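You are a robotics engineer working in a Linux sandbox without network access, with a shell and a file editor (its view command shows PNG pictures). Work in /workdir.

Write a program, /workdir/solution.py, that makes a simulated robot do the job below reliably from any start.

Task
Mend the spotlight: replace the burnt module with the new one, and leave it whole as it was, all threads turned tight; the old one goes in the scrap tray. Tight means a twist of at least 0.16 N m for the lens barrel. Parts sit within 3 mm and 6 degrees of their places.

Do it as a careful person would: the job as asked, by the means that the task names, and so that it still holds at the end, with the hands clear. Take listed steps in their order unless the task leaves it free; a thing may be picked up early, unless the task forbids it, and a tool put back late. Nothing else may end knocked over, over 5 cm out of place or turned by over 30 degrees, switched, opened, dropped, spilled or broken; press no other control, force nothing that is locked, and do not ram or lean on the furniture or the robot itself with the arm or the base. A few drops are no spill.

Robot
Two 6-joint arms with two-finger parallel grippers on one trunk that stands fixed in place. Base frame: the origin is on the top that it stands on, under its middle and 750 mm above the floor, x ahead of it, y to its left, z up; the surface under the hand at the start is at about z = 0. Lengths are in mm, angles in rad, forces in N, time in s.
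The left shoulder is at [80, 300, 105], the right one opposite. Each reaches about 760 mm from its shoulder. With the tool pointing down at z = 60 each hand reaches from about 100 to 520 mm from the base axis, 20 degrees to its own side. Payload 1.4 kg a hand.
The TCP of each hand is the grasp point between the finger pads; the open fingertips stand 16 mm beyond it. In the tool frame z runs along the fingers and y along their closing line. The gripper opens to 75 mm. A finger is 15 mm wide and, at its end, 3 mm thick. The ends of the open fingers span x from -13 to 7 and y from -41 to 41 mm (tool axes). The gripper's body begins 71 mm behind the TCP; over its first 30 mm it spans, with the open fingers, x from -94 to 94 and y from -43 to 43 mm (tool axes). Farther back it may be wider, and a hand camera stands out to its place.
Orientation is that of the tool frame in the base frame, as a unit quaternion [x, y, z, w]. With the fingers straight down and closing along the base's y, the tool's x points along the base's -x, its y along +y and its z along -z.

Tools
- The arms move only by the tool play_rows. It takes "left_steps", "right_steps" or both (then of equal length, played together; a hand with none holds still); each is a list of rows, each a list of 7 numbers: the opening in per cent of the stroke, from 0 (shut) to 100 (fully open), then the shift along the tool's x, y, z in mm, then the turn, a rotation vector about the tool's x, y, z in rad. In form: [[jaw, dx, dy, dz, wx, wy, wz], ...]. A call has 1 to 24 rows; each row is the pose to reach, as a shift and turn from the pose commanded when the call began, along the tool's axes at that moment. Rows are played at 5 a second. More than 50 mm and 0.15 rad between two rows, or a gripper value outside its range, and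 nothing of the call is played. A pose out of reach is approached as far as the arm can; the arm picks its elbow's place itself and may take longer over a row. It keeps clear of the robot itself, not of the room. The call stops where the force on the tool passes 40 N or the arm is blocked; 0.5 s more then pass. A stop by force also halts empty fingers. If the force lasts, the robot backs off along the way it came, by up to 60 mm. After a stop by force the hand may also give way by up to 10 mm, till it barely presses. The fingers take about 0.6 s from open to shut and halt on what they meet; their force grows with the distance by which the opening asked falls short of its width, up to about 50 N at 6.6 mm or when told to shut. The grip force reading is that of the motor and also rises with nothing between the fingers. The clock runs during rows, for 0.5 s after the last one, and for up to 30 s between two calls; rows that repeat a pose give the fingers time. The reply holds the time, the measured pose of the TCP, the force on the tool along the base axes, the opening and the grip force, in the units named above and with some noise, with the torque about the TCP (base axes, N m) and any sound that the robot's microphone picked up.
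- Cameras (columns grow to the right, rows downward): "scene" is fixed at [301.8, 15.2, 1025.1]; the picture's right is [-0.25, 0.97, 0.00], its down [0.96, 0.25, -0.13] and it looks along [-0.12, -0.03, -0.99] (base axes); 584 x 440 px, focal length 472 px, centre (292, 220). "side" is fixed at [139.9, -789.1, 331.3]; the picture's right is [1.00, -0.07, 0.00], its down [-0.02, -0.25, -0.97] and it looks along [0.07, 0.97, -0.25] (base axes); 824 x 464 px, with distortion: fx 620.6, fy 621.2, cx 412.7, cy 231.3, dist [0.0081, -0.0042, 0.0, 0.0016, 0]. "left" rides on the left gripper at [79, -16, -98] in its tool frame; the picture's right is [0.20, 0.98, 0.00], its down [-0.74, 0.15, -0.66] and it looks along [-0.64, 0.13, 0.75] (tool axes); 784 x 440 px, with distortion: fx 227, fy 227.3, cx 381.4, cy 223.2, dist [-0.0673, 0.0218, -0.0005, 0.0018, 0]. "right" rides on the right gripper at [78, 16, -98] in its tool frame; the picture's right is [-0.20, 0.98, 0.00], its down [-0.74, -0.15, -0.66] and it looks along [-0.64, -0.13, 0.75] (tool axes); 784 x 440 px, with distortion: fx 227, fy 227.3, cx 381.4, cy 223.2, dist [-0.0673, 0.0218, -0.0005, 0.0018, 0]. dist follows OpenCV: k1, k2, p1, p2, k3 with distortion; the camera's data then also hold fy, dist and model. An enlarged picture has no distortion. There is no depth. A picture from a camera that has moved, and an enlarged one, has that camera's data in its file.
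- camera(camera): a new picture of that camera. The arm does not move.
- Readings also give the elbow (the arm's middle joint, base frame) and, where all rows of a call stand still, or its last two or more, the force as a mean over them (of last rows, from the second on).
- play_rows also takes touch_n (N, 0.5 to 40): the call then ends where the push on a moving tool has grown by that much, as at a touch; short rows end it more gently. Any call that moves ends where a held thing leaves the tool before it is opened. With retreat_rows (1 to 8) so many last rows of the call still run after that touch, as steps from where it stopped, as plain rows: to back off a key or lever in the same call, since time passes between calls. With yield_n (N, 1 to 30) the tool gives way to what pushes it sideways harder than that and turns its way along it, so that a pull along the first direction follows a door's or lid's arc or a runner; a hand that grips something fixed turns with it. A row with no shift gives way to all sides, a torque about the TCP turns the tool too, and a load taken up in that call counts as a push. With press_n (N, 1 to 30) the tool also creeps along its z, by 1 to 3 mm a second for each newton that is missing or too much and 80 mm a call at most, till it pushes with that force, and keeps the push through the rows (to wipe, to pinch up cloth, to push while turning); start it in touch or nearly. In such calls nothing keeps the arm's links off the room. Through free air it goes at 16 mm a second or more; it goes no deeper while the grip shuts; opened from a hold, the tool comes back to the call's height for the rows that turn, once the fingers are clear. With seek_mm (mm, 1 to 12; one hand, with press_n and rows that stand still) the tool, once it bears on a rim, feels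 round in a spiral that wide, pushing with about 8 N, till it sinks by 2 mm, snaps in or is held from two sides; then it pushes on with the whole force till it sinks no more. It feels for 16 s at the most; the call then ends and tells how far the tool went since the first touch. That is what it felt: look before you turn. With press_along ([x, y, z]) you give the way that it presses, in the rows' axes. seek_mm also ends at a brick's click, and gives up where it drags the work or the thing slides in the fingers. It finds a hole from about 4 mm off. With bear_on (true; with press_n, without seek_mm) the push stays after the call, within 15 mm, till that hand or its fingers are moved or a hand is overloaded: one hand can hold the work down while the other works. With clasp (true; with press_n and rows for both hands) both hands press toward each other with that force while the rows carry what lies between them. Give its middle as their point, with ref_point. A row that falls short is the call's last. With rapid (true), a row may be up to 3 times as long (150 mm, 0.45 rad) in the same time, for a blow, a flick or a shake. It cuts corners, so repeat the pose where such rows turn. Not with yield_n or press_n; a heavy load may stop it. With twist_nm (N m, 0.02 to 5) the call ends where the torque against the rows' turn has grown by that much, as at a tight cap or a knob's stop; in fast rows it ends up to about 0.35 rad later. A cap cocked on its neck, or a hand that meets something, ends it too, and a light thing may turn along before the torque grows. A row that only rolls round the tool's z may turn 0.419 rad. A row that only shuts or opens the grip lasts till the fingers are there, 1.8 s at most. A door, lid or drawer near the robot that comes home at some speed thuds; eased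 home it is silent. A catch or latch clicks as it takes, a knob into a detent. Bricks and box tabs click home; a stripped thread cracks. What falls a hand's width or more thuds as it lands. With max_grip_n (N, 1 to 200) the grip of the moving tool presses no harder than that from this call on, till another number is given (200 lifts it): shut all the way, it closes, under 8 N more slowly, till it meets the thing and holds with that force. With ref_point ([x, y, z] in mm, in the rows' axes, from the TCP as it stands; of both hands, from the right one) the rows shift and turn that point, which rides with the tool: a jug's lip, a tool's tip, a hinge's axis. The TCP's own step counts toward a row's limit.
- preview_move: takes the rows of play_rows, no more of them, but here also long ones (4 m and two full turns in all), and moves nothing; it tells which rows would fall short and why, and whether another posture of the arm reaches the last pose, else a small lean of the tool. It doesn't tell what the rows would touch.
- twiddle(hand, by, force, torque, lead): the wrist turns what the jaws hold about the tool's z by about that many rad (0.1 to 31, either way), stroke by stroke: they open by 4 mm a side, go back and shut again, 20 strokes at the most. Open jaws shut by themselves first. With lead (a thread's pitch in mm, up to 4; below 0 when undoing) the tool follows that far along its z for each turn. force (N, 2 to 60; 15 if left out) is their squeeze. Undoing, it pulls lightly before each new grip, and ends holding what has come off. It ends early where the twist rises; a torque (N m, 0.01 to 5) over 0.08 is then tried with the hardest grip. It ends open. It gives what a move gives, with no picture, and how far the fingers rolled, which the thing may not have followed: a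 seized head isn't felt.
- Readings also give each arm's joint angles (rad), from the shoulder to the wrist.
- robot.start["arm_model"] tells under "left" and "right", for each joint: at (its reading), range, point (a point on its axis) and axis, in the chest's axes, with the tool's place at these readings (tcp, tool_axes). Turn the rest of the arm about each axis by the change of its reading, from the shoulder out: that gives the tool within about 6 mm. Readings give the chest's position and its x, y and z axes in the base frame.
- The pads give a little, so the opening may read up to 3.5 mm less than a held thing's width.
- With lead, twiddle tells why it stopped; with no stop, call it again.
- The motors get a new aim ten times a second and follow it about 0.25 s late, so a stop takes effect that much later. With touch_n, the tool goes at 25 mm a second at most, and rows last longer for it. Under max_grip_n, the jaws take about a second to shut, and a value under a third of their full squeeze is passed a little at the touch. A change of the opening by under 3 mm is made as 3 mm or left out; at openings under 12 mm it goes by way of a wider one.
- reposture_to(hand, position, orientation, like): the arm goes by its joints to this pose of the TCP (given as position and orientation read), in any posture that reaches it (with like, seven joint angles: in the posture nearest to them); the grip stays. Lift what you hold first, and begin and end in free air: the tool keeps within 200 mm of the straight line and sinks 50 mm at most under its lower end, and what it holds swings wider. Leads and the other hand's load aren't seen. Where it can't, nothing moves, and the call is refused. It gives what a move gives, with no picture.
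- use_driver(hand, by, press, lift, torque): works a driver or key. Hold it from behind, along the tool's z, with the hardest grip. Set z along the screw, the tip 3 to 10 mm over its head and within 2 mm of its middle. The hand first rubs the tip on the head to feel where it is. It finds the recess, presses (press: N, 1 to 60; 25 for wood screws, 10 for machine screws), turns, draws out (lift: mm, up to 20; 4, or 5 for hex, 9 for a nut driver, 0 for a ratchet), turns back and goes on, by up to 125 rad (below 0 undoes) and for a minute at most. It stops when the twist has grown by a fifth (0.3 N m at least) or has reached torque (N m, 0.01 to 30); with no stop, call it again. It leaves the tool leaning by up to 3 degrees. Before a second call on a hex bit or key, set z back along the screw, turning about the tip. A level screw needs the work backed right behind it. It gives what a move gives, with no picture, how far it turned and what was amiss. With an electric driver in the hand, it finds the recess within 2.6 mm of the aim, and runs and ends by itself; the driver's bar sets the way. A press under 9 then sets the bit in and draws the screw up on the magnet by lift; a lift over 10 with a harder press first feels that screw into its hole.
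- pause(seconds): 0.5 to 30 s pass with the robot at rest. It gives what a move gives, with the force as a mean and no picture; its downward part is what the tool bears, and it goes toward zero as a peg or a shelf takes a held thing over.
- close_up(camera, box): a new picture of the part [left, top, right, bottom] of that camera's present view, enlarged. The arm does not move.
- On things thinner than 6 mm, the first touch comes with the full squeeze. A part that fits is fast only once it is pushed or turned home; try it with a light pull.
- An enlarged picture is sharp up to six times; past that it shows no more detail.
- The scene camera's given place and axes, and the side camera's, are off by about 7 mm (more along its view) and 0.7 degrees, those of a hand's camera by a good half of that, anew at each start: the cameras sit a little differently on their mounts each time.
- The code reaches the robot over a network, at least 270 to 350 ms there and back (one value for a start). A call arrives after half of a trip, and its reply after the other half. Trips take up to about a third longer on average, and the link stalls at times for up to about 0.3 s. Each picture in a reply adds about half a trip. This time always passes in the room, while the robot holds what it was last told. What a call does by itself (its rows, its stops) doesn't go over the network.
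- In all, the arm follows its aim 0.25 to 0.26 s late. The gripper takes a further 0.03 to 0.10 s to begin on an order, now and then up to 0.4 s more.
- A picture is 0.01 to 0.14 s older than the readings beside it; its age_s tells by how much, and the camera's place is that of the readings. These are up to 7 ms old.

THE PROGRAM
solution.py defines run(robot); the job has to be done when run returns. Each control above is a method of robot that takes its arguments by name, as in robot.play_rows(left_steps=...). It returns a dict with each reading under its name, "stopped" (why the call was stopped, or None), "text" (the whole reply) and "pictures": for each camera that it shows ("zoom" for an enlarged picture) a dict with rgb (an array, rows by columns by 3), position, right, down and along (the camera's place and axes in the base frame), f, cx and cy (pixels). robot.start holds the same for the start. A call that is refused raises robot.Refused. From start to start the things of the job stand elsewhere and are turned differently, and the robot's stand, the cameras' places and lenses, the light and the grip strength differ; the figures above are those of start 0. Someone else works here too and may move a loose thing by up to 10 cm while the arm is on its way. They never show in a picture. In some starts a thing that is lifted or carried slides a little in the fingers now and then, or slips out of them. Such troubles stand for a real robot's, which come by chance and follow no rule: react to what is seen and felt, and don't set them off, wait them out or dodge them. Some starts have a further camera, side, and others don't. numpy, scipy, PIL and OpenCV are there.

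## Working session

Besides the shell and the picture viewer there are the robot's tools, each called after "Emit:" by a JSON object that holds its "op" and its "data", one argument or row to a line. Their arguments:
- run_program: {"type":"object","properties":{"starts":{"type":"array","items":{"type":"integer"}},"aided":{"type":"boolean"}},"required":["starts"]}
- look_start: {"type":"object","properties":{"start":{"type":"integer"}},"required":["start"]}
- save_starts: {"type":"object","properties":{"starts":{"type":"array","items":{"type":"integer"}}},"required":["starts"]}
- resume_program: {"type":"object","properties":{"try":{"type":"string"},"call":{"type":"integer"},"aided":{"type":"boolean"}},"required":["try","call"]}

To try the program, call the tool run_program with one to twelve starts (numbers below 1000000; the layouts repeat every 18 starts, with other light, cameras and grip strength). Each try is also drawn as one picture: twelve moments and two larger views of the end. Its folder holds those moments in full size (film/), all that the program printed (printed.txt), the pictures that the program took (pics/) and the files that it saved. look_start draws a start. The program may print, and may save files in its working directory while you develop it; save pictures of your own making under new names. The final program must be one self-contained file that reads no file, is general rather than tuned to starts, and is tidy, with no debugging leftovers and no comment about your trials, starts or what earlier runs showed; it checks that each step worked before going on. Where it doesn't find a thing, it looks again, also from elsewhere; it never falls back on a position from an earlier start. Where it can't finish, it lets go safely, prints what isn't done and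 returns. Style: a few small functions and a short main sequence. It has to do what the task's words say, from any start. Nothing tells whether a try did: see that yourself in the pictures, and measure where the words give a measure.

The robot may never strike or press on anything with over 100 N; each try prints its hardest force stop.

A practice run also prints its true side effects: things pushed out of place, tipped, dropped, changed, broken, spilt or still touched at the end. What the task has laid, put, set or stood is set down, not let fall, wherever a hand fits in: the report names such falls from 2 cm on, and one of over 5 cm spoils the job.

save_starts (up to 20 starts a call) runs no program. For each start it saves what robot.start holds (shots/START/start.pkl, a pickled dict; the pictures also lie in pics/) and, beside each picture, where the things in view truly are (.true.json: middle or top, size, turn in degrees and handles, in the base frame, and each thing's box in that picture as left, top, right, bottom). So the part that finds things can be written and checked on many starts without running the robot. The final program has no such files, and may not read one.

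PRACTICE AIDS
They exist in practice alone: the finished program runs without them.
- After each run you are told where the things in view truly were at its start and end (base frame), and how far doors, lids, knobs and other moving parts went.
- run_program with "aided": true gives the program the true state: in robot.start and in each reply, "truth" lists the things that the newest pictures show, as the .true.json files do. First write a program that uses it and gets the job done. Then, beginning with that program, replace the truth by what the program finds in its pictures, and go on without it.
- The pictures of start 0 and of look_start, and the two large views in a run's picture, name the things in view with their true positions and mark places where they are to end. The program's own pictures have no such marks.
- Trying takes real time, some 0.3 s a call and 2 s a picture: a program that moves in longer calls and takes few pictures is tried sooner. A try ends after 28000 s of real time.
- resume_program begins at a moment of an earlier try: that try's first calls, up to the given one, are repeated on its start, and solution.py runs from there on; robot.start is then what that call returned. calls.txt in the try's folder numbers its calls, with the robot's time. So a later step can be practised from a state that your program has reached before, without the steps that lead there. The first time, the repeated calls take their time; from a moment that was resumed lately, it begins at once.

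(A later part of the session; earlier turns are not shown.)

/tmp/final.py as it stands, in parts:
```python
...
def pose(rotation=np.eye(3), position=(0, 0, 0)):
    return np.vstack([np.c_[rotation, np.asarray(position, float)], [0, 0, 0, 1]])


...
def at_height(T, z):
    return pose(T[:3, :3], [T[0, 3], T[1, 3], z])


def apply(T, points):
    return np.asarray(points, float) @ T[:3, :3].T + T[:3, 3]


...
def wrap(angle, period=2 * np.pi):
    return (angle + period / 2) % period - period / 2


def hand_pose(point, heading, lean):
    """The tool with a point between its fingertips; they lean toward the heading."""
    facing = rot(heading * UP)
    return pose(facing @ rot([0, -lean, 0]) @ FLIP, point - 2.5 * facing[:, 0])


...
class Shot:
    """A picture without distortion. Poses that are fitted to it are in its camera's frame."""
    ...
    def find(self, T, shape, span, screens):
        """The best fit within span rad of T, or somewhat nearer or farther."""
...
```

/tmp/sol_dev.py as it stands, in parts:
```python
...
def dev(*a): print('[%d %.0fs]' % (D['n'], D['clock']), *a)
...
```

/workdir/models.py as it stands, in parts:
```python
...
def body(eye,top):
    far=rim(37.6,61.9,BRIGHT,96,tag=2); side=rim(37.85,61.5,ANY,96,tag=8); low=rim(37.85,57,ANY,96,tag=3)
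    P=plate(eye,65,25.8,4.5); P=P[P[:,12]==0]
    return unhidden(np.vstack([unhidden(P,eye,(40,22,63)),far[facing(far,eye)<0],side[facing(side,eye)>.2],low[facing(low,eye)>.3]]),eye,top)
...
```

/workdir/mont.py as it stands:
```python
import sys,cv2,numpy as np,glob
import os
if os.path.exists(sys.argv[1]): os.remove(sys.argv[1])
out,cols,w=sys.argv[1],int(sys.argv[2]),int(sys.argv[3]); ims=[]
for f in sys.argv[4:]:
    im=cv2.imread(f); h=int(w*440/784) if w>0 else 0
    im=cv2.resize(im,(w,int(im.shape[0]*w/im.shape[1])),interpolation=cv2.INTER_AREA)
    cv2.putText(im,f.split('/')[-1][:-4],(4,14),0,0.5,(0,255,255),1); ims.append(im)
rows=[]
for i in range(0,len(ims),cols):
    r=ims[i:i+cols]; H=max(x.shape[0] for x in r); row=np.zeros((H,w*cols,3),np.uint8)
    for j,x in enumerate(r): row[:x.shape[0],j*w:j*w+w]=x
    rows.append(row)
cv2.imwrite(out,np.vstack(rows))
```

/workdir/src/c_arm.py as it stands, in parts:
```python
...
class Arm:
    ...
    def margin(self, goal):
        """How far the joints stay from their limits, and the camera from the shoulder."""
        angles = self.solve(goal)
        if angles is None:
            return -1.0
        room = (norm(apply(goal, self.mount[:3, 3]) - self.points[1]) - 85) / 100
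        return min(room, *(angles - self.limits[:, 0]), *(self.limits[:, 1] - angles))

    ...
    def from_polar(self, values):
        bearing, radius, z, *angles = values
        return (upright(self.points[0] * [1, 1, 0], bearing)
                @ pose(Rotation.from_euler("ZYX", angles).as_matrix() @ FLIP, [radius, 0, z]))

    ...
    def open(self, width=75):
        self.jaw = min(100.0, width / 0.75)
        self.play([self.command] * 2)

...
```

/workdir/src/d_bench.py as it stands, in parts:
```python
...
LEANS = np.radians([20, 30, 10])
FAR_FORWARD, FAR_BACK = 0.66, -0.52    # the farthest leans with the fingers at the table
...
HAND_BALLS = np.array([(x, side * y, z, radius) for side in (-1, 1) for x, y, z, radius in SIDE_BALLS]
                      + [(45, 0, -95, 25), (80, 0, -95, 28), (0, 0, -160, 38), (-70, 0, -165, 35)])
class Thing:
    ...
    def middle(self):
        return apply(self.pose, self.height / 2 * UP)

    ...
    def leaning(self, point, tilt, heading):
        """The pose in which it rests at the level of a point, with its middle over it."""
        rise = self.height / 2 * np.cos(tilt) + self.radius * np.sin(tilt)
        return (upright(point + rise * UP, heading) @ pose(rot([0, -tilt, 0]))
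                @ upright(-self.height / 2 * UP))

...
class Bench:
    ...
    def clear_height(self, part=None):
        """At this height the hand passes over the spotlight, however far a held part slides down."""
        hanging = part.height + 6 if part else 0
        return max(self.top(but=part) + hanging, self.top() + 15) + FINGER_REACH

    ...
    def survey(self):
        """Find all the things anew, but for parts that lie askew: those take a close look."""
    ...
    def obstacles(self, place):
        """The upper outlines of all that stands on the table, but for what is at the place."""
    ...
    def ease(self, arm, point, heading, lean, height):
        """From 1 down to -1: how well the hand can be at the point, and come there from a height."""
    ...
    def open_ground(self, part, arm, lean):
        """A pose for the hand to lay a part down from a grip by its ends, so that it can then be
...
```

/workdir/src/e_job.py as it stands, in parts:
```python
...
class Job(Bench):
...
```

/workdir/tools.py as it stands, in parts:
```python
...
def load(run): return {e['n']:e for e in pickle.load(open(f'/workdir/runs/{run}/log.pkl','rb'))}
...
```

```bash
cd /workdir; cat > /tmp/y.py <<'E'
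import glob,re
for f in sorted(glob.glob('runs/*/dev.txt')):
    L=open(f).read().split('\n')
    B=[(i,re.search(r'TRUE \[.*?\] yaw (\S+) tilt (\S+) z (\S+)',l),l) for i,l in enumerate(L) if 'see lens barrel' in l and 'TRUE' in l]
    B=[(i,float(m[1]),float(m[3])) for i,m,l in B if m]
    if len(B)<15 or B[0][2]>63 or B[-1][2]>63 or B[-1][2]<60 or B[0][2]<60: continue
    d=(B[-1][1]-B[0][1]+180)%360-180
    tail=[re.search(r'Mz (\S+)',l)[1] for l in L[B[-1][0]:] if 'Mz' in l][:7]
    print(f[5:-8], d, B[-1][2], ' '.join(tail))
E
python3 /tmp/y.py | awk '{printf "%s\n",$0}' | tail -120 | awk '$2>-25 || $2<-55'; python3 /tmp/y.py | wc -l;  python3 /tmp/y.py | awk '{print $2}' | sort -n | tr '\n' ' '
```

```text
026_start3 -2.0 62.0 0.08 0.22 0.41 0.06 -0.01 -0.03
030_start113 14.0 62.0 0.23 0.3 0.53 0.0 0.02 0.0
030_start124 41.0 62.0 0.26 0.42 0.02 0.01 0.05
030_start125 -81.0 62.0 0.18 0.39 -0.01 0.0 0.02
031_start130 -58.0 62.0 0.16 0.21 0.51 0.04 -0.02 -0.02
031_start134 -6.0 62.0 0.19 0.21 0.43 -0.01 0.02 0.02
031_start3 -4.0 62.0 0.22 0.33 0.51 0.04 -0.01 -0.02
032_start130 -59.0 62.0 0.18 0.43 0.03 0.01 -0.01
036_start142 44.0 62.0 0.2 0.36 -0.05 -0.01 -0.04
036_start143 36.0 62.0 0.22 0.4 0.02 -0.04 -0.06
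036_start149 18.0 62.0 0.12 0.35 0.56 0.01 0.02 0.01
037_start162 -24.0 62.0 0.08 0.28 0.44 0.04 -0.02 -0.05
039_start165 -6.0 62.0 0.17 0.36 0.0 0.0 -0.03
039_start168 39.0 62.0 0.19 0.28 0.43 -0.01 -0.02 -0.01
039_start170 -6.0 62.0 0.09 0.21 0.34 0.46 0.02 0.04 0.03
039_start171 16.0 62.0 0.2 0.31 0.43 -0.01 -0.02 -0.04
044_start176 -105.0 62.0 0.22 0.31 0.59 -0.01 -0.05 0.01
044_start182 83.0 62.0 0.31 0.35 0.41 0.01 -0.03 -0.02
044_start183 -14.0 62.0 0.2 0.44 0.06 -0.02 0.0
045_start176 -131.0 62.0 0.06 0.27 0.19 0.49 -0.01 -0.01 0.02
045_start177 -136.0 62.0 0.11 0.26 0.48 0.02 -0.01 -0.01
045_start178 -77.0 62.0 0.16 0.31 0.45 0.03 0.02 -0.01
045_start180 -85.0 62.0 0.12 0.31 0.43 0.03 -0.02 0.01
045_start181 125.0 62.0 0.07 0.27 0.42 0.03 0.02 0.0
045_start182 87.0 62.0 0.2 0.44 0.01 -0.01 -0.02
046_start185 -8.0 62.0 0.09 0.33 0.48 -0.01 -0.01 -0.02
048_start105 4.0 62.0 0.18 0.37 0.0 -0.06 -0.04
048_start107 -148.0 62.0 0.23 0.37 -0.03 0.03 -0.01
048_start111 -147.0 62.0 0.29 0.38 0.07 -0.04 0.01
051_start102 -60.0 62.0 0.2 0.4 0.03 -0.02 -0.02
051_start106 111.0 62.0 0.28 0.42 0.02 0.01 0.01
051_start113 36.0 62.0 0.2 0.26 0.47 0.01 0.0 -0.01
051_start115 43.0 62.0 0.12 0.34 0.46 0.02 -0.01 0.0
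051_start116 42.0 62.0 0.15 0.37 0.03 -0.02 0.01
052_start62 -3.0 62.0 0.03 0.27 0.24 0.23 0.24 0.35 0.54
061_start71 95.0 62.0 0.09 0.26 0.17 0.25 0.13 0.03 0.17
061_start72 39.0 62.0 0.18 0.27 0.53 0.02 0.03 0.0
061_start73 69.0 62.0 0.21 0.36 -0.01 -0.02 -0.02
061_start76 -24.0 62.0 0.15 0.37 0.02 0.03 -0.02
061_start77 -152.0 62.0 0.18 0.28 0.45 0.03 0.0 0.02
061_start78 120.0 62.0 0.23 0.29 0.48 0.01 -0.01 0.0
061_start79 -83.0 62.0 0.24 0.34 0.52 0.03 0.03 0.02
061_start81 -61.0 62.0 0.25 0.4 0.02 0.0 -0.01
134
-152.0 -148.0 -147.0 -136.0 -131.0 -105.0 -85.0 -83.0 -81.0 -77.0 -65.0 -61.0 -60.0 -59.0 -58.0 -58.0 -53.0 -51.0 -49.0 -49.0 -49.0 -48.0 -48.0 -47.0 -47.0 -47.0 -47.0 -47.0 -46.0 -46.0 -46.0 -46.0 -46.0 -45.0 -45.0 -45.0 -44.0 -44.0 -44.0 -44.0 -44.0 -44.0 -44.0 -44.0 -44.0 -44.0 -43.0 -43.0 -43.0 -43.0 -43.0 -43.0 -42.0 -42.0 -42.0 -42.0 -42.0 -42.0 -42.0 -41.0 -41.0 -41.0 -41.0 -41.0 -41.0 -41.0 -41.0 -41.0 -40.0 -40.0 -40.0 -40.0 -40.0 -40.0 -40.0 -40.0 -40.0 -40.0 -40.0 -39.0 -39.0 -39.0 -39.0 -39.0 -39.0 -38.0 -38.0 -38.0 -38.0 -37.0 -37.0 -37.0 -36.0 -36.0 -36.0 -35.0 -34.0 -33.0 -33.0 -33.0 -31.0 -25.0 -25.0 -25.0 -24.0 -24.0 -14.0 -8.0 -6.0 -6.0 -6.0 -4.0 -3.0 -2.0 4.0 14.0 16.0 18.0 36.0 36.0 39.0 39.0 41.0 41.0 42.0 43.0 44.0 69.0 83.0 87.0 95.0 111.0 120.0 125.0 
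```

```bash
cd /workdir; cat > /tmp/y2.py <<'E'
import glob,re
rows=[]
for f in sorted(glob.glob('runs/0[3-6]*/dev.txt')):
    L=open(f).read().split('\n')
    B=[re.search(r'TRUE \[.*?\] yaw (\S+) tilt (\S+) z (\S+)',l) for l in L if 'see lens barrel' in l and 'TRUE' in l]
    B=[(float(m[1]),float(m[3])) for m in B if m]
    if len(B)<15 or not 60<B[0][1]<63 or not 60<B[-1][1]<63: continue
    k=len(B)-1; tot=0
    while k>0 and B[k-1][1]<=69 and B[k-1][1]>=B[k][1]:
        tot+=(B[k][0]-B[k-1][0]+180)%360-180; k-=1
    rows.append(((B[-1][0]-B[0][0]+180)%360-180, tot, f[5:-8]))
for r in sorted(rows): print('%5d %6d %s'%r, end=' | ')
E
python3 /tmp/y2.py | fold -w 220; grep -l "undo" e*.py /tmp/*.py 2>/dev/null | head; ls runs | grep -E "^05[3-7]" | head -20
```

```text
 -152  -1081 061_start77 |  -148  -1080 048_start107 |  -147  -1080 048_start111 |  -136  -1080 045_start177 |  -131  -1080 045_start176 |  -105  -1080 044_start176 |   -85  -1080 045_start180 |   -83  -1080 061_start79 
|   -81  -1080 030_start125 |   -77  -1080 045_start178 |   -61  -1080 061_start81 |   -60  -1080 051_start102 |   -59  -1081 032_start130 |   -58  -1080 031_start130 |   -53  -1080 037_start163 |   -51  -1080 036_start1
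47 |   -49  -1081 031_start136 |   -49  -1080 037_start154 |   -49  -1080 061_start70 |   -48  -1081 030_start129 |   -48  -1080 046_start192 |   -47  -1081 046_start191 |   -47  -1081 052_start59 |   -47  -1080 030_star
t123 |   -47  -1080 037_start159 |   -47  -1080 039_start172 |   -46  -1081 031_start135 |   -46  -1081 048_start102 |   -46  -1080 051_start110 |   -45  -1081 032_start119 |   -45  -1080 030_start119 |   -45  -1080 052_
start66 |   -44  -1081 046_start188 |   -44  -1080 030_start121 |   -44  -1080 030_start128 |   -44  -1080 036_start140 |   -44  -1080 037_start160 |   -44  -1080 039_start164 |   -44  -1080 039_start166 |   -44  -1080 0
39_start174 |   -43  -1081 031_start131 |   -43  -1081 037_start161 |   -43  -1081 052_start64 |   -43  -1080 037_start156 |   -42  -1081 030_start122 |   -42  -1081 031_start133 |   -42  -1080 031_start138 |   -42  -108
0 061_start74 |   -41  -1081 036_start148 |   -41  -1081 039_start169 |   -41  -1081 046_start190 |   -41  -1080 030_start127 |   -41  -1080 052_start68 |   -40  -1081 036_start141 |   -40  -1081 036_start151 |   -40  -1
081 037_start157 |   -40  -1081 046_start184 |   -40  -1080 036_start144 |   -40  -1080 036_start146 |   -40  -1080 037_start153 |   -40  -1080 037_start158 |   -40  -1080 046_start194 |   -40  -1080 052_start58 |   -40 
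 -1080 052_start61 |   -39  -1081 031_start139 |   -39  -1080 031_start137 |   -39  -1080 036_start150 |   -39  -1080 052_start63 |   -38  -1080 032_start132 |   -38  -1080 048_start104 |   -38  -1080 052_start65 |   -37
  -1081 052_start60 |   -37  -1081 052_start67 |   -37  -1080 032_start135 |   -36  -1080 039_start175 |   -36  -1080 046_start195 |   -36  -1080 051_start114 |   -35  -1081 037_start155 |   -34  -1081 046_start189 |   -
33  -1080 052_start69 |   -33  -1079 045_start179 |   -31  -1080 046_start187 |   -25  -1080 031_start126 |   -25  -1080 036_start145 |   -25  -1080 046_start186 |   -24  -1080 037_start162 |   -24  -1080 061_start76 |  
 -14  -1080 044_start183 |    -8  -1081 046_start185 |    -6  -1081 039_start165 |    -6  -1080 031_start134 |    -6  -1080 039_start170 |    -4  -1080 031_start3 |    -3  -1077 052_start62 |     4  -1080 048_start105 | 
   14  -1080 030_start113 |    16  -1081 039_start171 |    18  -1080 036_start149 |    36  -1081 036_start143 |    36  -1080 051_start113 |    39  -1080 039_start168 |    39  -1080 061_start72 |    41  -1080 030_start124
 |    42  -1080 051_start116 |    43  -1081 051_start115 |    44  -1080 036_start142 |    69  -1080 061_start73 |    83  -1081 044_start182 |    87  -1081 045_start182 |    95  -1081 061_start71 |   111  -1079 051_start1
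06 |   120  -1081 061_start78 |   125  -1080 045_start181 | 053_start62
054_start62
055_start168
056_start200
056_start201
056_start202
056_start203
056_start204
056_start205
056_start206
056_start207
056_start208
056_start209
056_start210
056_start211
057_start156
```

```bash
cd /workdir; cmp solution.py old/final_062.py && cat > solution.py <<'E'
import numpy as np
from scipy.spatial.transform import Rotation
def run(robot):
    r = robot.play_rows(left_steps=[[0, 0, 0, 0, 0, 0, 0]] * 2, max_grip_n=25)
    print('gripped', r['left_opening'], r['left_moment'], r['left_position'])
    for k in range(16):
        R = Rotation.from_quat(r['left_orientation']).as_matrix()
        w = (R.T @ [0, 0, 0.012]).tolist()
        r = robot.play_rows(left_steps=[[0, 0, 0, 0, *w]] * 2)
        t = [t for t in robot.camera(camera='left').get('truth') or [] if t['name'] == 'lens barrel']
        print(k, 'Mz', r['left_moment'][2], 'hand yaw %.1f' % np.degrees(np.arctan2(-R[0, 1], R[1, 1])), 'barrel', t and t[0]['yaw'])
E
```

```text
(no output)
```

Emit:
{"op": "resume_program", "data": {
  "try": "062_start232",
  "call": 375,
  "aided": true
}}

```text
start 232: the program ran to its end; ended at 788 s after 33 calls; force stops 0; side effects: ps barrel is still touched; picture: runs/063_start232/film.png
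truly, at the start (base frame, mm): spotlight body middle [359.0, 42.0, 41.0], turned -136.0 degrees; new module middle [250.0, -205.0, 9.0], turned -159.0 degrees; reflector cup middle [359.0, 42.0, 96.0], turned -136.0 degrees; lens barrel middle [359.0, 42.0, 91.0], turned -136.0 degrees; burnt module middle [359.0, 42.0, 83.0], turned -136.0 degrees; scrap top [305.0, 290.0, 4.0], turned -87.0 degrees; scrap tray middle [305.0, 290.0, 14.0], turned -87.0 degrees; blue tote middle [675.0, -400.0, 50.0], turned -91.0 degrees; leaflet middle [669.0, 31.0, 133.0], turned -100.0 degrees
truly, at the end (base frame, mm): spotlight body middle [359.0, 42.0, 41.0], turned -136.0 degrees; new module middle [358.0, 42.0, 83.0], turned -136.0 degrees; reflector cup middle [358.0, 42.0, 96.0], turned -169.0 degrees; lens barrel middle [359.0, 42.0, 91.0], turned -92.0 degrees; burnt module middle [307.0, 292.0, 13.0], turned -99.0 degrees; scrap top [305.0, 290.0, 4.0], turned -87.0 degrees; scrap tray middle [305.0, 290.0, 14.0], turned -87.0 degrees; leaflet middle [669.0, 31.0, 133.0], turned -100.0 degrees
gripped 53.5 [0.22, 0.02, 0.07] [362.8, 54.5, 93.9]
0 Mz 0.0 hand yaw 5.3 barrel -97.0
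1 Mz -0.1 hand yaw 5.4 barrel -97.0
2 Mz -0.12 hand yaw 5.5 barrel -97.0
3 Mz -0.1 hand yaw 5.8 barrel -97.0
4 Mz -0.16 hand yaw 6.1 barrel -97.0
5 Mz -0.19 hand yaw 6.7 barrel -97.0
6 Mz -0.27 hand yaw 7.0 barrel -97.0
7 Mz -0.26 hand yaw 7.4 barrel -96.0
8 Mz -0.27 hand yaw 8.1 barrel -96.0
9 Mz -0.25 hand yaw 8.5 barrel -95.0
10 Mz -0.25 hand yaw 9.0 barrel -95.0
11 Mz -0.32 hand yaw 9.8 barrel -94.0
12 Mz -0.27 hand yaw 10.8 barrel -93.0
13 Mz -0.24 hand yaw 11.1 barrel -93.0
14 Mz -0.26 hand yaw 11.8 barrel -92.0
15 Mz -0.27 hand yaw 12.5 barrel -92.0
```

```bash
cd /workdir; cp old/final_062.py solution.py; python3 -m py_compile solution.py; wc -l solution.py
```

```text
1425 solution.py
```

Emit:
{"op": "run_program", "data": {
  "starts": [236,237,238,239,240,241,242,243,244,245,246,247]
}}

```text
start 236: the program ran to its end; ended at 770 s after 368 calls; force stops 0; side effects: none; picture: runs/064_start236/film.png
truly, at the start (base frame, mm): spotlight body middle [363.0, -54.0, 41.0], turned -63.0 degrees; new module middle [355.0, -259.0, 9.0], turned -86.0 degrees; reflector cup middle [363.0, -54.0, 96.0], turned -63.0 degrees; lens barrel middle [363.0, -54.0, 91.0], turned -63.0 degrees; burnt module middle [363.0, -54.0, 83.0], turned -63.0 degrees; scrap top [305.0, 140.0, 4.0], turned -87.0 degrees; scrap tray middle [305.0, 140.0, 14.0], turned -87.0 degrees; leaflet middle [612.0, -120.0, 133.0], turned -93.0 degrees; blue tote middle [675.0, -550.0, 50.0], turned -91.0 degrees
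truly, at the end (base frame, mm): spotlight body middle [363.0, -54.0, 41.0], turned -63.0 degrees; new module middle [362.0, -54.0, 83.0], turned -63.0 degrees; reflector cup middle [362.0, -54.0, 96.0], turned -64.0 degrees; lens barrel middle [363.0, -54.0, 91.0], turned -107.0 degrees; burnt module middle [305.0, 140.0, 13.0], turned -46.0 degrees; scrap top [305.0, 140.0, 4.0], turned -87.0 degrees; scrap tray middle [305.0, 140.0, 14.0], turned -87.0 degrees; blue tote middle [675.0, -550.0, 50.0], turned -91.0 degrees

start 237: the program ran to its end; ended at 674 s after 315 calls; force stops 0; side effects: none; picture: runs/064_start237/film.png
truly, at the start (base frame, mm): spotlight body middle [207.0, -152.0, 41.0], turned -27.0 degrees; new module middle [221.0, 116.0, 9.0], turned -40.0 degrees; reflector cup middle [206.0, -152.0, 96.0], turned -27.0 degrees; lens barrel middle [207.0, -152.0, 91.0], turned -27.0 degrees; burnt module middle [207.0, -152.0, 83.0], turned -27.0 degrees; scrap top [205.0, 240.0, 4.0], turned -87.0 degrees; scrap tray middle [205.0, 240.0, 14.0], turned -87.0 degrees; blue tote middle [575.0, -450.0, 50.0], turned -91.0 degrees; leaflet middle [569.0, -62.0, 133.0], turned -93.0 degrees
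truly, at the end (base frame, mm): spotlight body middle [207.0, -152.0, 41.0], turned -27.0 degrees; new module middle [207.0, -152.0, 83.0], turned -27.0 degrees; reflector cup middle [207.0, -151.0, 96.0], turned -30.0 degrees; lens barrel middle [207.0, -152.0, 91.0], turned -61.0 degrees; burnt module middle [206.0, 240.0, 13.0], turned 80.0 degrees; scrap top [205.0, 240.0, 4.0], turned -87.0 degrees; scrap tray middle [205.0, 240.0, 14.0], turned -87.0 degrees; blue tote middle [575.0, -450.0, 50.0], turned -91.0 degrees

start 238: the program ran to its end; ended at 639 s after 300 calls; force stops 0; side effects: none; picture: runs/064_start238/film.png
truly, at the start (base frame, mm): spotlight body middle [274.0, -203.0, 41.0], turned -104.0 degrees; new module middle [316.0, 16.0, 9.0], turned 176.0 degrees; reflector cup middle [274.0, -203.0, 96.0], turned -104.0 degrees; lens barrel middle [274.0, -203.0, 91.0], turned -104.0 degrees; burnt module middle [274.0, -203.0, 83.0], turned -104.0 degrees; scrap top [255.0, 190.0, 4.0], turned -87.0 degrees; scrap tray middle [255.0, 190.0, 14.0], turned -87.0 degrees; blue tote middle [625.0, -500.0, 50.0], turned -91.0 degrees; leaflet middle [642.0, 0.0, 133.0], turned -85.0 degrees
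truly, at the end (base frame, mm): spotlight body middle [274.0, -204.0, 41.0], turned -104.0 degrees; new module middle [275.0, -204.0, 83.0], turned 76.0 degrees; reflector cup middle [275.0, -204.0, 96.0], turned -101.0 degrees; lens barrel middle [274.0, -204.0, 91.0], turned -140.0 degrees; burnt module middle [260.0, 205.0, 13.0], turned -41.0 degrees; scrap top [255.0, 190.0, 4.0], turned -87.0 degrees; scrap tray middle [255.0, 190.0, 14.0], turned -87.0 degrees; blue tote middle [625.0, -500.0, 50.0], turned -91.0 degrees

start 239: the program ran to its end; ended at 904 s after 461 calls; force stops 0; side effects: none; picture: runs/064_start239/film.png
truly, at the start (base frame, mm): spotlight body middle [157.0, 0.0, 41.0], turned -137.0 degrees; new module middle [286.0, -195.0, 9.0], turned -151.0 degrees; reflector cup middle [157.0, 0.0, 96.0], turned -137.0 degrees; lens barrel middle [157.0, 0.0, 91.0], turned -137.0 degrees; burnt module middle [157.0, 0.0, 83.0], turned -137.0 degrees; scrap top [255.0, 240.0, 4.0], turned -87.0 degrees; scrap tray middle [255.0, 240.0, 14.0], turned -87.0 degrees; leaflet middle [546.0, 127.0, 133.0], turned -106.0 degrees; blue tote middle [625.0, -450.0, 50.0], turned -91.0 degrees
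truly, at the end (base frame, mm): spotlight body middle [157.0, 0.0, 41.0], turned -137.0 degrees; new module middle [157.0, 0.0, 83.0], turned -137.0 degrees; reflector cup middle [158.0, 0.0, 96.0], turned 174.0 degrees; lens barrel middle [157.0, 0.0, 91.0], turned -114.0 degrees; burnt module middle [254.0, 240.0, 13.0], turned -22.0 degrees; scrap top [255.0, 240.0, 4.0], turned -87.0 degrees; scrap tray middle [255.0, 240.0, 14.0], turned -87.0 degrees; blue tote middle [625.0, -450.0, 50.0], turned -91.0 degrees; leaflet middle [546.0, 127.0, 133.0], turned -106.0 degrees
Setback: the reflector cup is not where it should be

start 240: the program ran to its end; ended at 718 s after 356 calls; force stops 0; side effects: none; picture: runs/064_start240/film.png
truly, at the start (base frame, mm): spotlight body middle [264.0, -79.0, 41.0], turned -87.0 degrees; new module middle [294.0, -197.0, 9.0], turned -170.0 degrees; reflector cup middle [264.0, -79.0, 96.0], turned -87.0 degrees; lens barrel middle [264.0, -79.0, 91.0], turned -87.0 degrees; burnt module middle [264.0, -79.0, 83.0], turned -87.0 degrees; scrap top [255.0, 140.0, 4.0], turned -87.0 degrees; scrap tray middle [255.0, 140.0, 14.0], turned -87.0 degrees; leaflet middle [565.0, 14.0, 133.0], turned -104.0 degrees; blue tote middle [625.0, -550.0, 50.0], turned -91.0 degrees
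truly, at the end (base frame, mm): spotlight body middle [264.0, -79.0, 41.0], turned -87.0 degrees; new module middle [264.0, -78.0, 83.0], turned 93.0 degrees; reflector cup middle [264.0, -78.0, 96.0], turned -83.0 degrees; lens barrel middle [264.0, -79.0, 91.0], turned -139.0 degrees; burnt module middle [254.0, 135.0, 13.0], turned -69.0 degrees; scrap top [255.0, 140.0, 4.0], turned -87.0 degrees; scrap tray middle [255.0, 140.0, 14.0], turned -87.0 degrees; blue tote middle [625.0, -550.0, 50.0], turned -91.0 degrees
Setback: the part slipped from the right hand

start 241: the program ran to its end; ended at 900 s after 413 calls; force stops 0; side effects: none; picture: runs/064_start241/film.png
truly, at the start (base frame, mm): spotlight body middle [364.0, -111.0, 41.0], turned -63.0 degrees; new module middle [239.0, -255.0, 9.0], turned -54.0 degrees; reflector cup middle [364.0, -111.0, 96.0], turned -63.0 degrees; lens barrel middle [364.0, -111.0, 91.0], turned -63.0 degrees; burnt module middle [364.0, -111.0, 83.0], turned -63.0 degrees; scrap top [305.0, 140.0, 4.0], turned -87.0 degrees; scrap tray middle [305.0, 140.0, 14.0], turned -87.0 degrees; leaflet middle [607.0, -154.0, 133.0], turned -95.0 degrees; blue tote middle [675.0, -550.0, 50.0], turned -91.0 degrees
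truly, at the end (base frame, mm): spotlight body middle [364.0, -111.0, 41.0], turned -63.0 degrees; new module middle [365.0, -111.0, 83.0], turned -63.0 degrees; reflector cup middle [365.0, -111.0, 96.0], turned -63.0 degrees; lens barrel middle [364.0, -111.0, 91.0], turned -89.0 degrees; burnt module middle [313.0, 150.0, 13.0], turned -33.0 degrees; scrap top [305.0, 140.0, 4.0], turned -87.0 degrees; scrap tray middle [305.0, 140.0, 14.0], turned -87.0 degrees
Setback: the part slipped from the right hand
Setback: the lens barrel is not where it should be

start 242: the program ran to its end; ended at 740 s after 381 calls; force stops 0; side effects: none; picture: runs/064_start242/film.png
truly, at the start (base frame, mm): spotlight body middle [295.0, -54.0, 41.0], turned -84.0 degrees; new module middle [283.0, -182.0, 9.0], turned 130.0 degrees; reflector cup middle [295.0, -54.0, 96.0], turned -84.0 degrees; lens barrel middle [295.0, -54.0, 91.0], turned -84.0 degrees; burnt module middle [295.0, -54.0, 83.0], turned -84.0 degrees; scrap top [305.0, 190.0, 4.0], turned -87.0 degrees; scrap tray middle [305.0, 190.0, 14.0], turned -87.0 degrees; leaflet middle [543.0, -75.0, 133.0], turned -91.0 degrees; blue tote middle [675.0, -500.0, 50.0], turned -91.0 degrees
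truly, at the end (base frame, mm): spotlight body middle [295.0, -54.0, 41.0], turned -84.0 degrees; new module middle [296.0, -54.0, 83.0], turned 96.0 degrees; reflector cup middle [296.0, -53.0, 96.0], turned -87.0 degrees; lens barrel middle [295.0, -54.0, 91.0], turned -90.0 degrees; burnt module middle [303.0, 189.0, 13.0], turned -53.0 degrees; scrap top [305.0, 190.0, 4.0], turned -87.0 degrees; scrap tray middle [305.0, 190.0, 14.0], turned -87.0 degrees; blue tote middle [675.0, -500.0, 50.0], turned -91.0 degrees

start 243: the program ran to its end; ended at 684 s after 324 calls; force stops 0; side effects: none; picture: runs/064_start243/film.png
truly, at the start (base frame, mm): spotlight body middle [181.0, -90.0, 41.0], turned -67.0 degrees; new module middle [369.0, -83.0, 9.0], turned 133.0 degrees; reflector cup middle [181.0, -90.0, 96.0], turned -67.0 degrees; lens barrel middle [181.0, -90.0, 91.0], turned -67.0 degrees; burnt module middle [181.0, -90.0, 83.0], turned -67.0 degrees; scrap top [305.0, 190.0, 4.0], turned -87.0 degrees; scrap tray middle [305.0, 190.0, 14.0], turned -87.0 degrees; leaflet middle [607.0, 60.0, 133.0], turned -107.0 degrees; blue tote middle [675.0, -500.0, 50.0], turned -91.0 degrees
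truly, at the end (base frame, mm): spotlight body middle [181.0, -90.0, 41.0], turned -67.0 degrees; new module middle [181.0, -90.0, 83.0], turned 114.0 degrees; reflector cup middle [181.0, -90.0, 96.0], turned -66.0 degrees; lens barrel middle [181.0, -90.0, 91.0], turned -103.0 degrees; burnt module middle [310.0, 198.0, 13.0], turned -31.0 degrees; scrap top [305.0, 190.0, 4.0], turned -87.0 degrees; scrap tray middle [305.0, 190.0, 14.0], turned -87.0 degrees; blue tote middle [675.0, -500.0, 50.0], turned -91.0 degrees

start 244: the program ran to its end; ended at 791 s after 393 calls; force stops 0; side effects: none; picture: runs/064_start244/film.png
truly, at the start (base frame, mm): spotlight body middle [339.0, -89.0, 41.0], turned -59.0 degrees; new module middle [405.0, -239.0, 9.0], turned -118.0 degrees; reflector cup middle [339.0, -89.0, 96.0], turned -59.0 degrees; lens barrel middle [339.0, -89.0, 91.0], turned -59.0 degrees; burnt module middle [339.0, -89.0, 83.0], turned -59.0 degrees; scrap top [305.0, 190.0, 4.0], turned -87.0 degrees; scrap tray middle [305.0, 190.0, 14.0], turned -87.0 degrees; leaflet middle [594.0, -67.0, 133.0], turned -99.0 degrees; blue tote middle [675.0, -500.0, 50.0], turned -91.0 degrees
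truly, at the end (base frame, mm): spotlight body middle [339.0, -89.0, 41.0], turned -59.0 degrees; new module middle [339.0, -88.0, 83.0], turned 121.0 degrees; reflector cup middle [339.0, -88.0, 96.0], turned -68.0 degrees; lens barrel middle [339.0, -89.0, 91.0], turned -95.0 degrees; burnt module middle [310.0, 190.0, 13.0], turned -27.0 degrees; scrap top [305.0, 190.0, 4.0], turned -87.0 degrees; scrap tray middle [305.0, 190.0, 14.0], turned -87.0 degrees; blue tote middle [675.0, -500.0, 50.0], turned -91.0 degrees
Setback: the reflector cup is not where it should be

start 245: the program ran to its end; ended at 705 s after 213 calls; force stops 0; side effects: none; picture: runs/064_start245/film.png
truly, at the start (base frame, mm): spotlight body middle [214.0, 9.0, 41.0], turned -105.0 degrees; new module middle [383.0, -103.0, 9.0], turned -104.0 degrees; reflector cup middle [214.0, 9.0, 96.0], turned -105.0 degrees; lens barrel middle [214.0, 9.0, 91.0], turned -105.0 degrees; burnt module middle [214.0, 9.0, 83.0], turned -105.0 degrees; scrap top [305.0, 190.0, 4.0], turned -87.0 degrees; scrap tray middle [305.0, 190.0, 14.0], turned -87.0 degrees; leaflet middle [602.0, 56.0, 133.0], turned -99.0 degrees; blue tote middle [675.0, -500.0, 50.0], turned -91.0 degrees
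truly, at the end (base frame, mm): spotlight body middle [214.0, 9.0, 41.0], turned -105.0 degrees; new module middle [383.0, -103.0, 9.0], turned -104.0 degrees; reflector cup middle [486.0, 48.0, 20.0], turned 180.0 degrees; lens barrel middle [310.0, 348.0, 29.0], turned -81.0 degrees; burnt module middle [213.0, 10.0, 83.0], turned -105.0 degrees; scrap top [305.0, 190.0, 4.0], turned -87.0 degrees; scrap tray middle [305.0, 190.0, 14.0], turned -87.0 degrees; blue tote middle [675.0, -500.0, 50.0], turned -91.0 degrees
Setback: the part slipped from the left hand
Setback: the reflector cup is not to be found
Setback: the reflector cup is not to be found
Setback: no hand can get at the reflector cup
Setback: no hand can get at the reflector cup
Setback: no hand can get at the reflector cup
Setback: no hand can get at the reflector cup
Setback: no hand can get at the reflector cup
Not done: take_off reflector cup, scrap burnt module, put_on new module, put_on reflector cup, screw_on lens barrel, scrap burnt module

start 246: the program ran to its end; ended at 732 s after 354 calls; force stops 0; side effects: none; picture: runs/064_start246/film.png
truly, at the start (base frame, mm): spotlight body middle [294.0, 62.0, 41.0], turned -14.0 degrees; new module middle [216.0, -159.0, 9.0], turned 75.0 degrees; reflector cup middle [294.0, 62.0, 96.0], turned -14.0 degrees; lens barrel middle [294.0, 62.0, 91.0], turned -14.0 degrees; burnt module middle [294.0, 62.0, 83.0], turned -14.0 degrees; scrap top [255.0, 290.0, 4.0], turned -87.0 degrees; scrap tray middle [255.0, 290.0, 14.0], turned -87.0 degrees; blue tote middle [625.0, -400.0, 50.0], turned -91.0 degrees; leaflet middle [626.0, -7.0, 133.0], turned -83.0 degrees
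truly, at the end (base frame, mm): spotlight body middle [294.0, 62.0, 41.0], turned -14.0 degrees; new module middle [295.0, 62.0, 83.0], turned 166.0 degrees; reflector cup middle [295.0, 62.0, 96.0], turned -54.0 degrees; lens barrel middle [294.0, 62.0, 91.0], turned -56.0 degrees; burnt module middle [253.0, 289.0, 13.0], turned 83.0 degrees; scrap top [255.0, 290.0, 4.0], turned -87.0 degrees; scrap tray middle [255.0, 290.0, 14.0], turned -87.0 degrees; blue tote middle [625.0, -400.0, 50.0], turned -91.0 degrees

start 247: the program ran to its end; ended at 645 s after 318 calls; force stops 0; side effects: none; picture: runs/064_start247/film.png
truly, at the start (base frame, mm): spotlight body middle [303.0, -106.0, 41.0], turned -71.0 degrees; new module middle [451.0, -112.0, 9.0], turned -143.0 degrees; reflector cup middle [303.0, -106.0, 96.0], turned -71.0 degrees; lens barrel middle [303.0, -106.0, 91.0], turned -71.0 degrees; burnt module middle [303.0, -106.0, 83.0], turned -71.0 degrees; scrap top [305.0, 90.0, 4.0], turned -87.0 degrees; scrap tray middle [305.0, 90.0, 14.0], turned -87.0 degrees; leaflet middle [640.0, -152.0, 133.0], turned -94.0 degrees; blue tote middle [675.0, -600.0, 50.0], turned -91.0 degrees
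truly, at the end (base frame, mm): spotlight body middle [303.0, -106.0, 41.0], turned -71.0 degrees; new module middle [303.0, -107.0, 83.0], turned 109.0 degrees; reflector cup middle [302.0, -107.0, 96.0], turned -69.0 degrees; lens barrel middle [303.0, -106.0, 91.0], turned -112.0 degrees; burnt module middle [311.0, 84.0, 13.0], turned -52.0 degrees; scrap top [305.0, 90.0, 4.0], turned -87.0 degrees; scrap tray middle [305.0, 90.0, 14.0], turned -87.0 degrees
```

View /workdir/runs/064_start245/film.png

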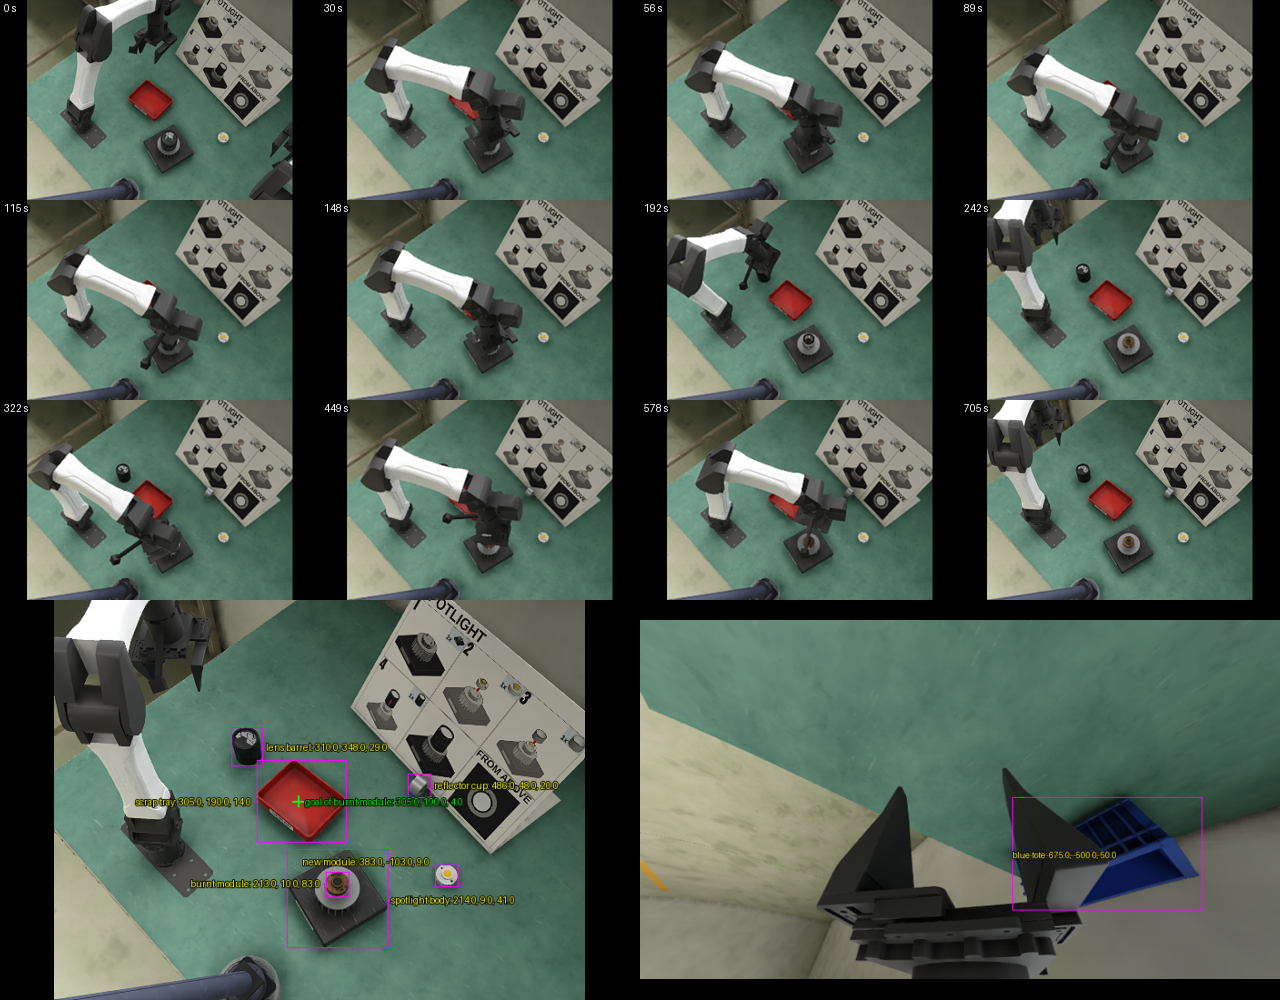

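```bash
cd /workdir; ls runs/064_start245/pics | grep png | tail -40 | tr '\n' ' '; cmp solution.py old/final_062.py && echo same
```

```text
118_zoom.png 119_zoom.png 121_zoom.png 124_zoom.png 129_zoom.png 136_zoom.png 141_zoom.png 142_zoom.png 146_zoom.png 150_zoom.png 154_zoom.png 158_zoom.png 162_zoom.png 165_zoom.png 169_zoom.png 172_zoom.png 177_zoom.png 180_zoom.png 185_zoom.png 189_zoom.png 190_zoom.png 194_zoom.png 198_zoom.png 201_zoom.png 205_zoom.png 208_zoom.png 212_zoom.png 215_zoom.png 219_zoom.png 223_zoom.png 227_zoom.png 231_zoom.png 235_zoom.png 236_zoom.png 240_zoom.png 244_zoom.png 247_zoom.png 250_zoom.png 253_zoom.png 256_zoom.png same
```

```bash
cd /workdir; R=runs/064_start245; sed -n 88,150p $R/calls.txt | tr '\n' ';'; P=$R/pics; python3 mont.py v/a.png 4 400 $P/129_zoom.png $P/136_zoom.png $P/227_zoom.png $P/231_zoom.png $P/235_zoom.png $P/236_zoom.png $P/240_zoom.png $P/244_zoom.png $P/247_zoom.png $P/250_zoom.png $P/253_zoom.png $P/256_zoom.png; ls $P | head -8; cat $P/129_zoom.json | head -30
```

```text
88 201.3 s close_up;89 203.9 s play_rows;90 209.7 s play_rows;91 211.1 s play_rows;92 211.5 s close_up;93 212.1 s close_up;94 213.9 s play_rows;95 214.3 s close_up;96 217.0 s play_rows;97 217.3 s close_up;98 219.2 s play_rows;99 220.5 s play_rows;100 223.3 s play_rows;101 225.2 s play_rows;102 225.6 s close_up;103 228.9 s play_rows;104 230.7 s pause;105 232.2 s play_rows;106 237.9 s play_rows;107 239.0 s play_rows;108 239.3 s close_up;109 242.2 s play_rows;110 248.0 s play_rows;111 249.2 s play_rows;112 249.6 s close_up;113 250.3 s close_up;114 259.2 s play_rows;115 262.9 s play_rows;116 263.3 s close_up;117 279.4 s play_rows;118 283.4 s play_rows;119 283.7 s close_up;120 300.4 s play_rows;121 304.4 s play_rows;122 304.8 s close_up;123 321.5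 s play_rows;124 326.3 s play_rows;125 326.7 s close_up;126 342.0 s play_rows;127 344.6 s play_rows;128 344.9 s close_up;129 355.8 s play_rows;130 359.1 s play_rows;131 359.5 s close_up;132 368.7 s play_rows;133 372.7 s play_rows;134 373.0 s close_up;135 383.6 s play_rows;136 387.0 s play_rows;137 387.4 s close_up;138 401.5 s play_rows;139 405.0 s play_rows;140 409.7 s play_rows;141 410.0 s close_up;142 415.1 s play_rows;143 420.3 s play_rows;144 420.6 s close_up;145 425.8 s play_rows;146 427.7 s pause;147 429.0 s play_rows;148 429.4 s close_up;149 432.4 s play_rows;150 438.2 s play_rows;000_left.json
000_left.png
000_right.json
000_right.png
000_scene.json
000_scene.png
000_side.json
000_side.png
{"position": [145.2, 92.6, 201.2], "right": [0.8019, 0.5958, -0.0445], "down": [0.3011, -0.3386, 0.8914], "along": [0.5161, -0.7282, -0.451], "f": 551.0, "cx": 372.2, "cy": 385.3, "age_s": 0.032}
```

View /workdir/v/a.png

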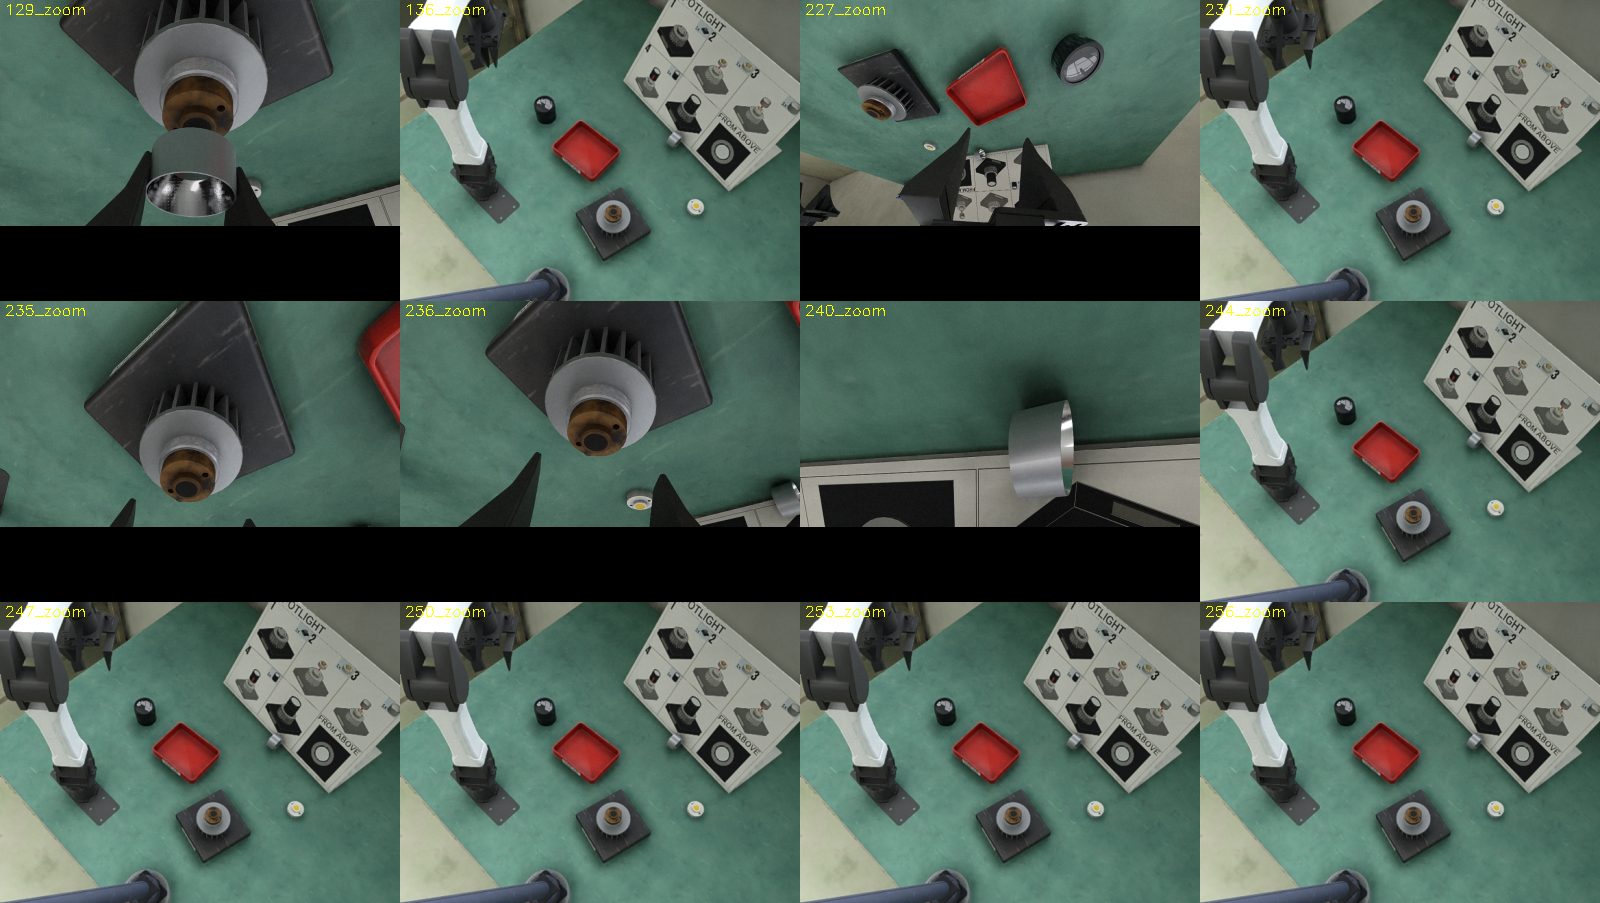

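```bash
cd /workdir; cat > /tmp/t245.py <<'E'
import pickle, json, sys
from PIL import Image
exec(open('solution.py').read())
np.set_printoptions(suppress=True, precision=2, linewidth=200)
class R: pass
r=R(); r.start=pickle.load(open('shots/11/start.pkl','rb'))
def pic(n):
    p=json.load(open(f'runs/064_start245/pics/{n}_zoom.json')); p['rgb']=np.array(Image.open(f'runs/064_start245/pics/{n}_zoom.png').convert('RGB')); return p
r.close_up=lambda **k: dict(pictures=dict(zoom=pic(244)))
j=Job(r); j.rest=lambda *a: None
for a in j.arms: a.reading=a.from_polar([0.7*np.sign(a.points[0,1]),260,160,0,-0.05,0])
j.loose.append(j.stack.pop()); cup=j.stack.pop(); j.loose.append(cup); cup.fallen=True
sh=Shot(pic(240)); best=max((sh.find(inv(sh.pose)@cup.leaning(np.array([486,48,0.]),np.pi/2,h),cup.plain_shape,0.3,[]) for h in np.radians([-110,-95,-80,70,85,100])),key=itemgetter(1))
cup.pose=sh.pose@best[0]; print(best[1], cup.middle(), cup.pose[:3,2])
j.arm=j.arms[1]
for sb in (1,3):
    j.setbacks=sb; j.survey(); print('body',j.body.pose[:3,3])
    across,height=np.arctan2(cup.pose[0,2],-cup.pose[1,2]),j.clear_height(cup)
    for arm in j.arms:
        for h in (across,across+np.pi):
            for lean in (*LEANS,FAR_FORWARD,0.8):
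                g=hand_pose(cup.middle(),h,lean); tops=j.obstacles(cup.middle())
                away=apply(g,HAND_BALLS[:,:3])[:,None]-tops
                room=(np.maximum(norm(away[...,:2],axis=-1),away[...,2])-HAND_BALLS[:,3:]).min(1)
                if abs(wrap(h))<1.6: print(sb,arm.side,round(np.degrees(wrap(h))),round(np.degrees(lean)),'ease %.2f'%j.ease(arm,cup.middle(),h,lean,height),'room %.0f'%room.min(),HAND_BALLS[room.argmin()],'margin %.2f %.2f'%(arm.margin(g),arm.margin(at_height(g,height))), j.open_ground(cup,arm,lean) is not None)
E
python3 /tmp/t245.py
```

```text
0.9215686274509803 [487.53  45.52  32.11] [0.02 1.   0.  ]
body [214.   4.   0.]
1 right -1 20 ease -1.00 room -10 [-90 -42 -50  12] margin -1.00 -1.00 True
1 right -1 30 ease -1.00 room -9 [-90 -42 -50  12] margin 0.25 -1.00 True
1 right -1 10 ease -1.00 room -16 [ -70    0 -165   35] margin -1.00 -1.00 True
1 right -1 38 ease -1.00 room -10 [-90  42 -50  12] margin 0.52 -0.07 True
1 right -1 46 ease -1.00 room -3 [-90  42 -50  12] margin 0.73 0.35 True
1 left -1 20 ease -1.00 room -10 [-90 -42 -50  12] margin 0.49 -1.00 True
1 left -1 30 ease -1.00 room -9 [-90 -42 -50  12] margin 0.79 0.37 True
1 left -1 10 ease -1.00 room -16 [ -70    0 -165   35] margin 0.04 -1.00 True
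1 left -1 38 ease -1.00 room -10 [-90  42 -50  12] margin 0.98 0.64 True
1 left -1 46 ease -1.00 room -3 [-90  42 -50  12] margin 1.11 0.86 True
body [214.   4.   0.]
3 right -1 20 ease -1.00 room -10 [-90 -42 -50  12] margin -1.00 -1.00 True
3 right -1 30 ease -1.00 room 1 [-90 -42 -50  12] margin 0.25 -1.00 True
3 right -1 10 ease -1.00 room -9 [-90  42 -50  12] margin -1.00 -1.00 True
3 right -1 38 ease -0.45 room 10 [-90 -42 -50  12] margin 0.52 -0.07 True
3 right -1 46 ease 0.74 room 12 [  0 -38   6  10] margin 0.73 0.35 True
3 left -1 20 ease -1.00 room -10 [-90 -42 -50  12] margin 0.49 -1.00 True
3 left -1 30 ease 0.03 room 1 [-90 -42 -50  12] margin 0.79 0.37 True
3 left -1 10 ease -1.00 room -9 [-90  42 -50  12] margin 0.04 -1.00 True
3 left -1 38 ease 0.63 room 10 [-90 -42 -50  12] margin 0.98 0.64 True
3 left -1 46 ease 0.76 room 12 [  0 -38   6  10] margin 1.11 0.86 True
```

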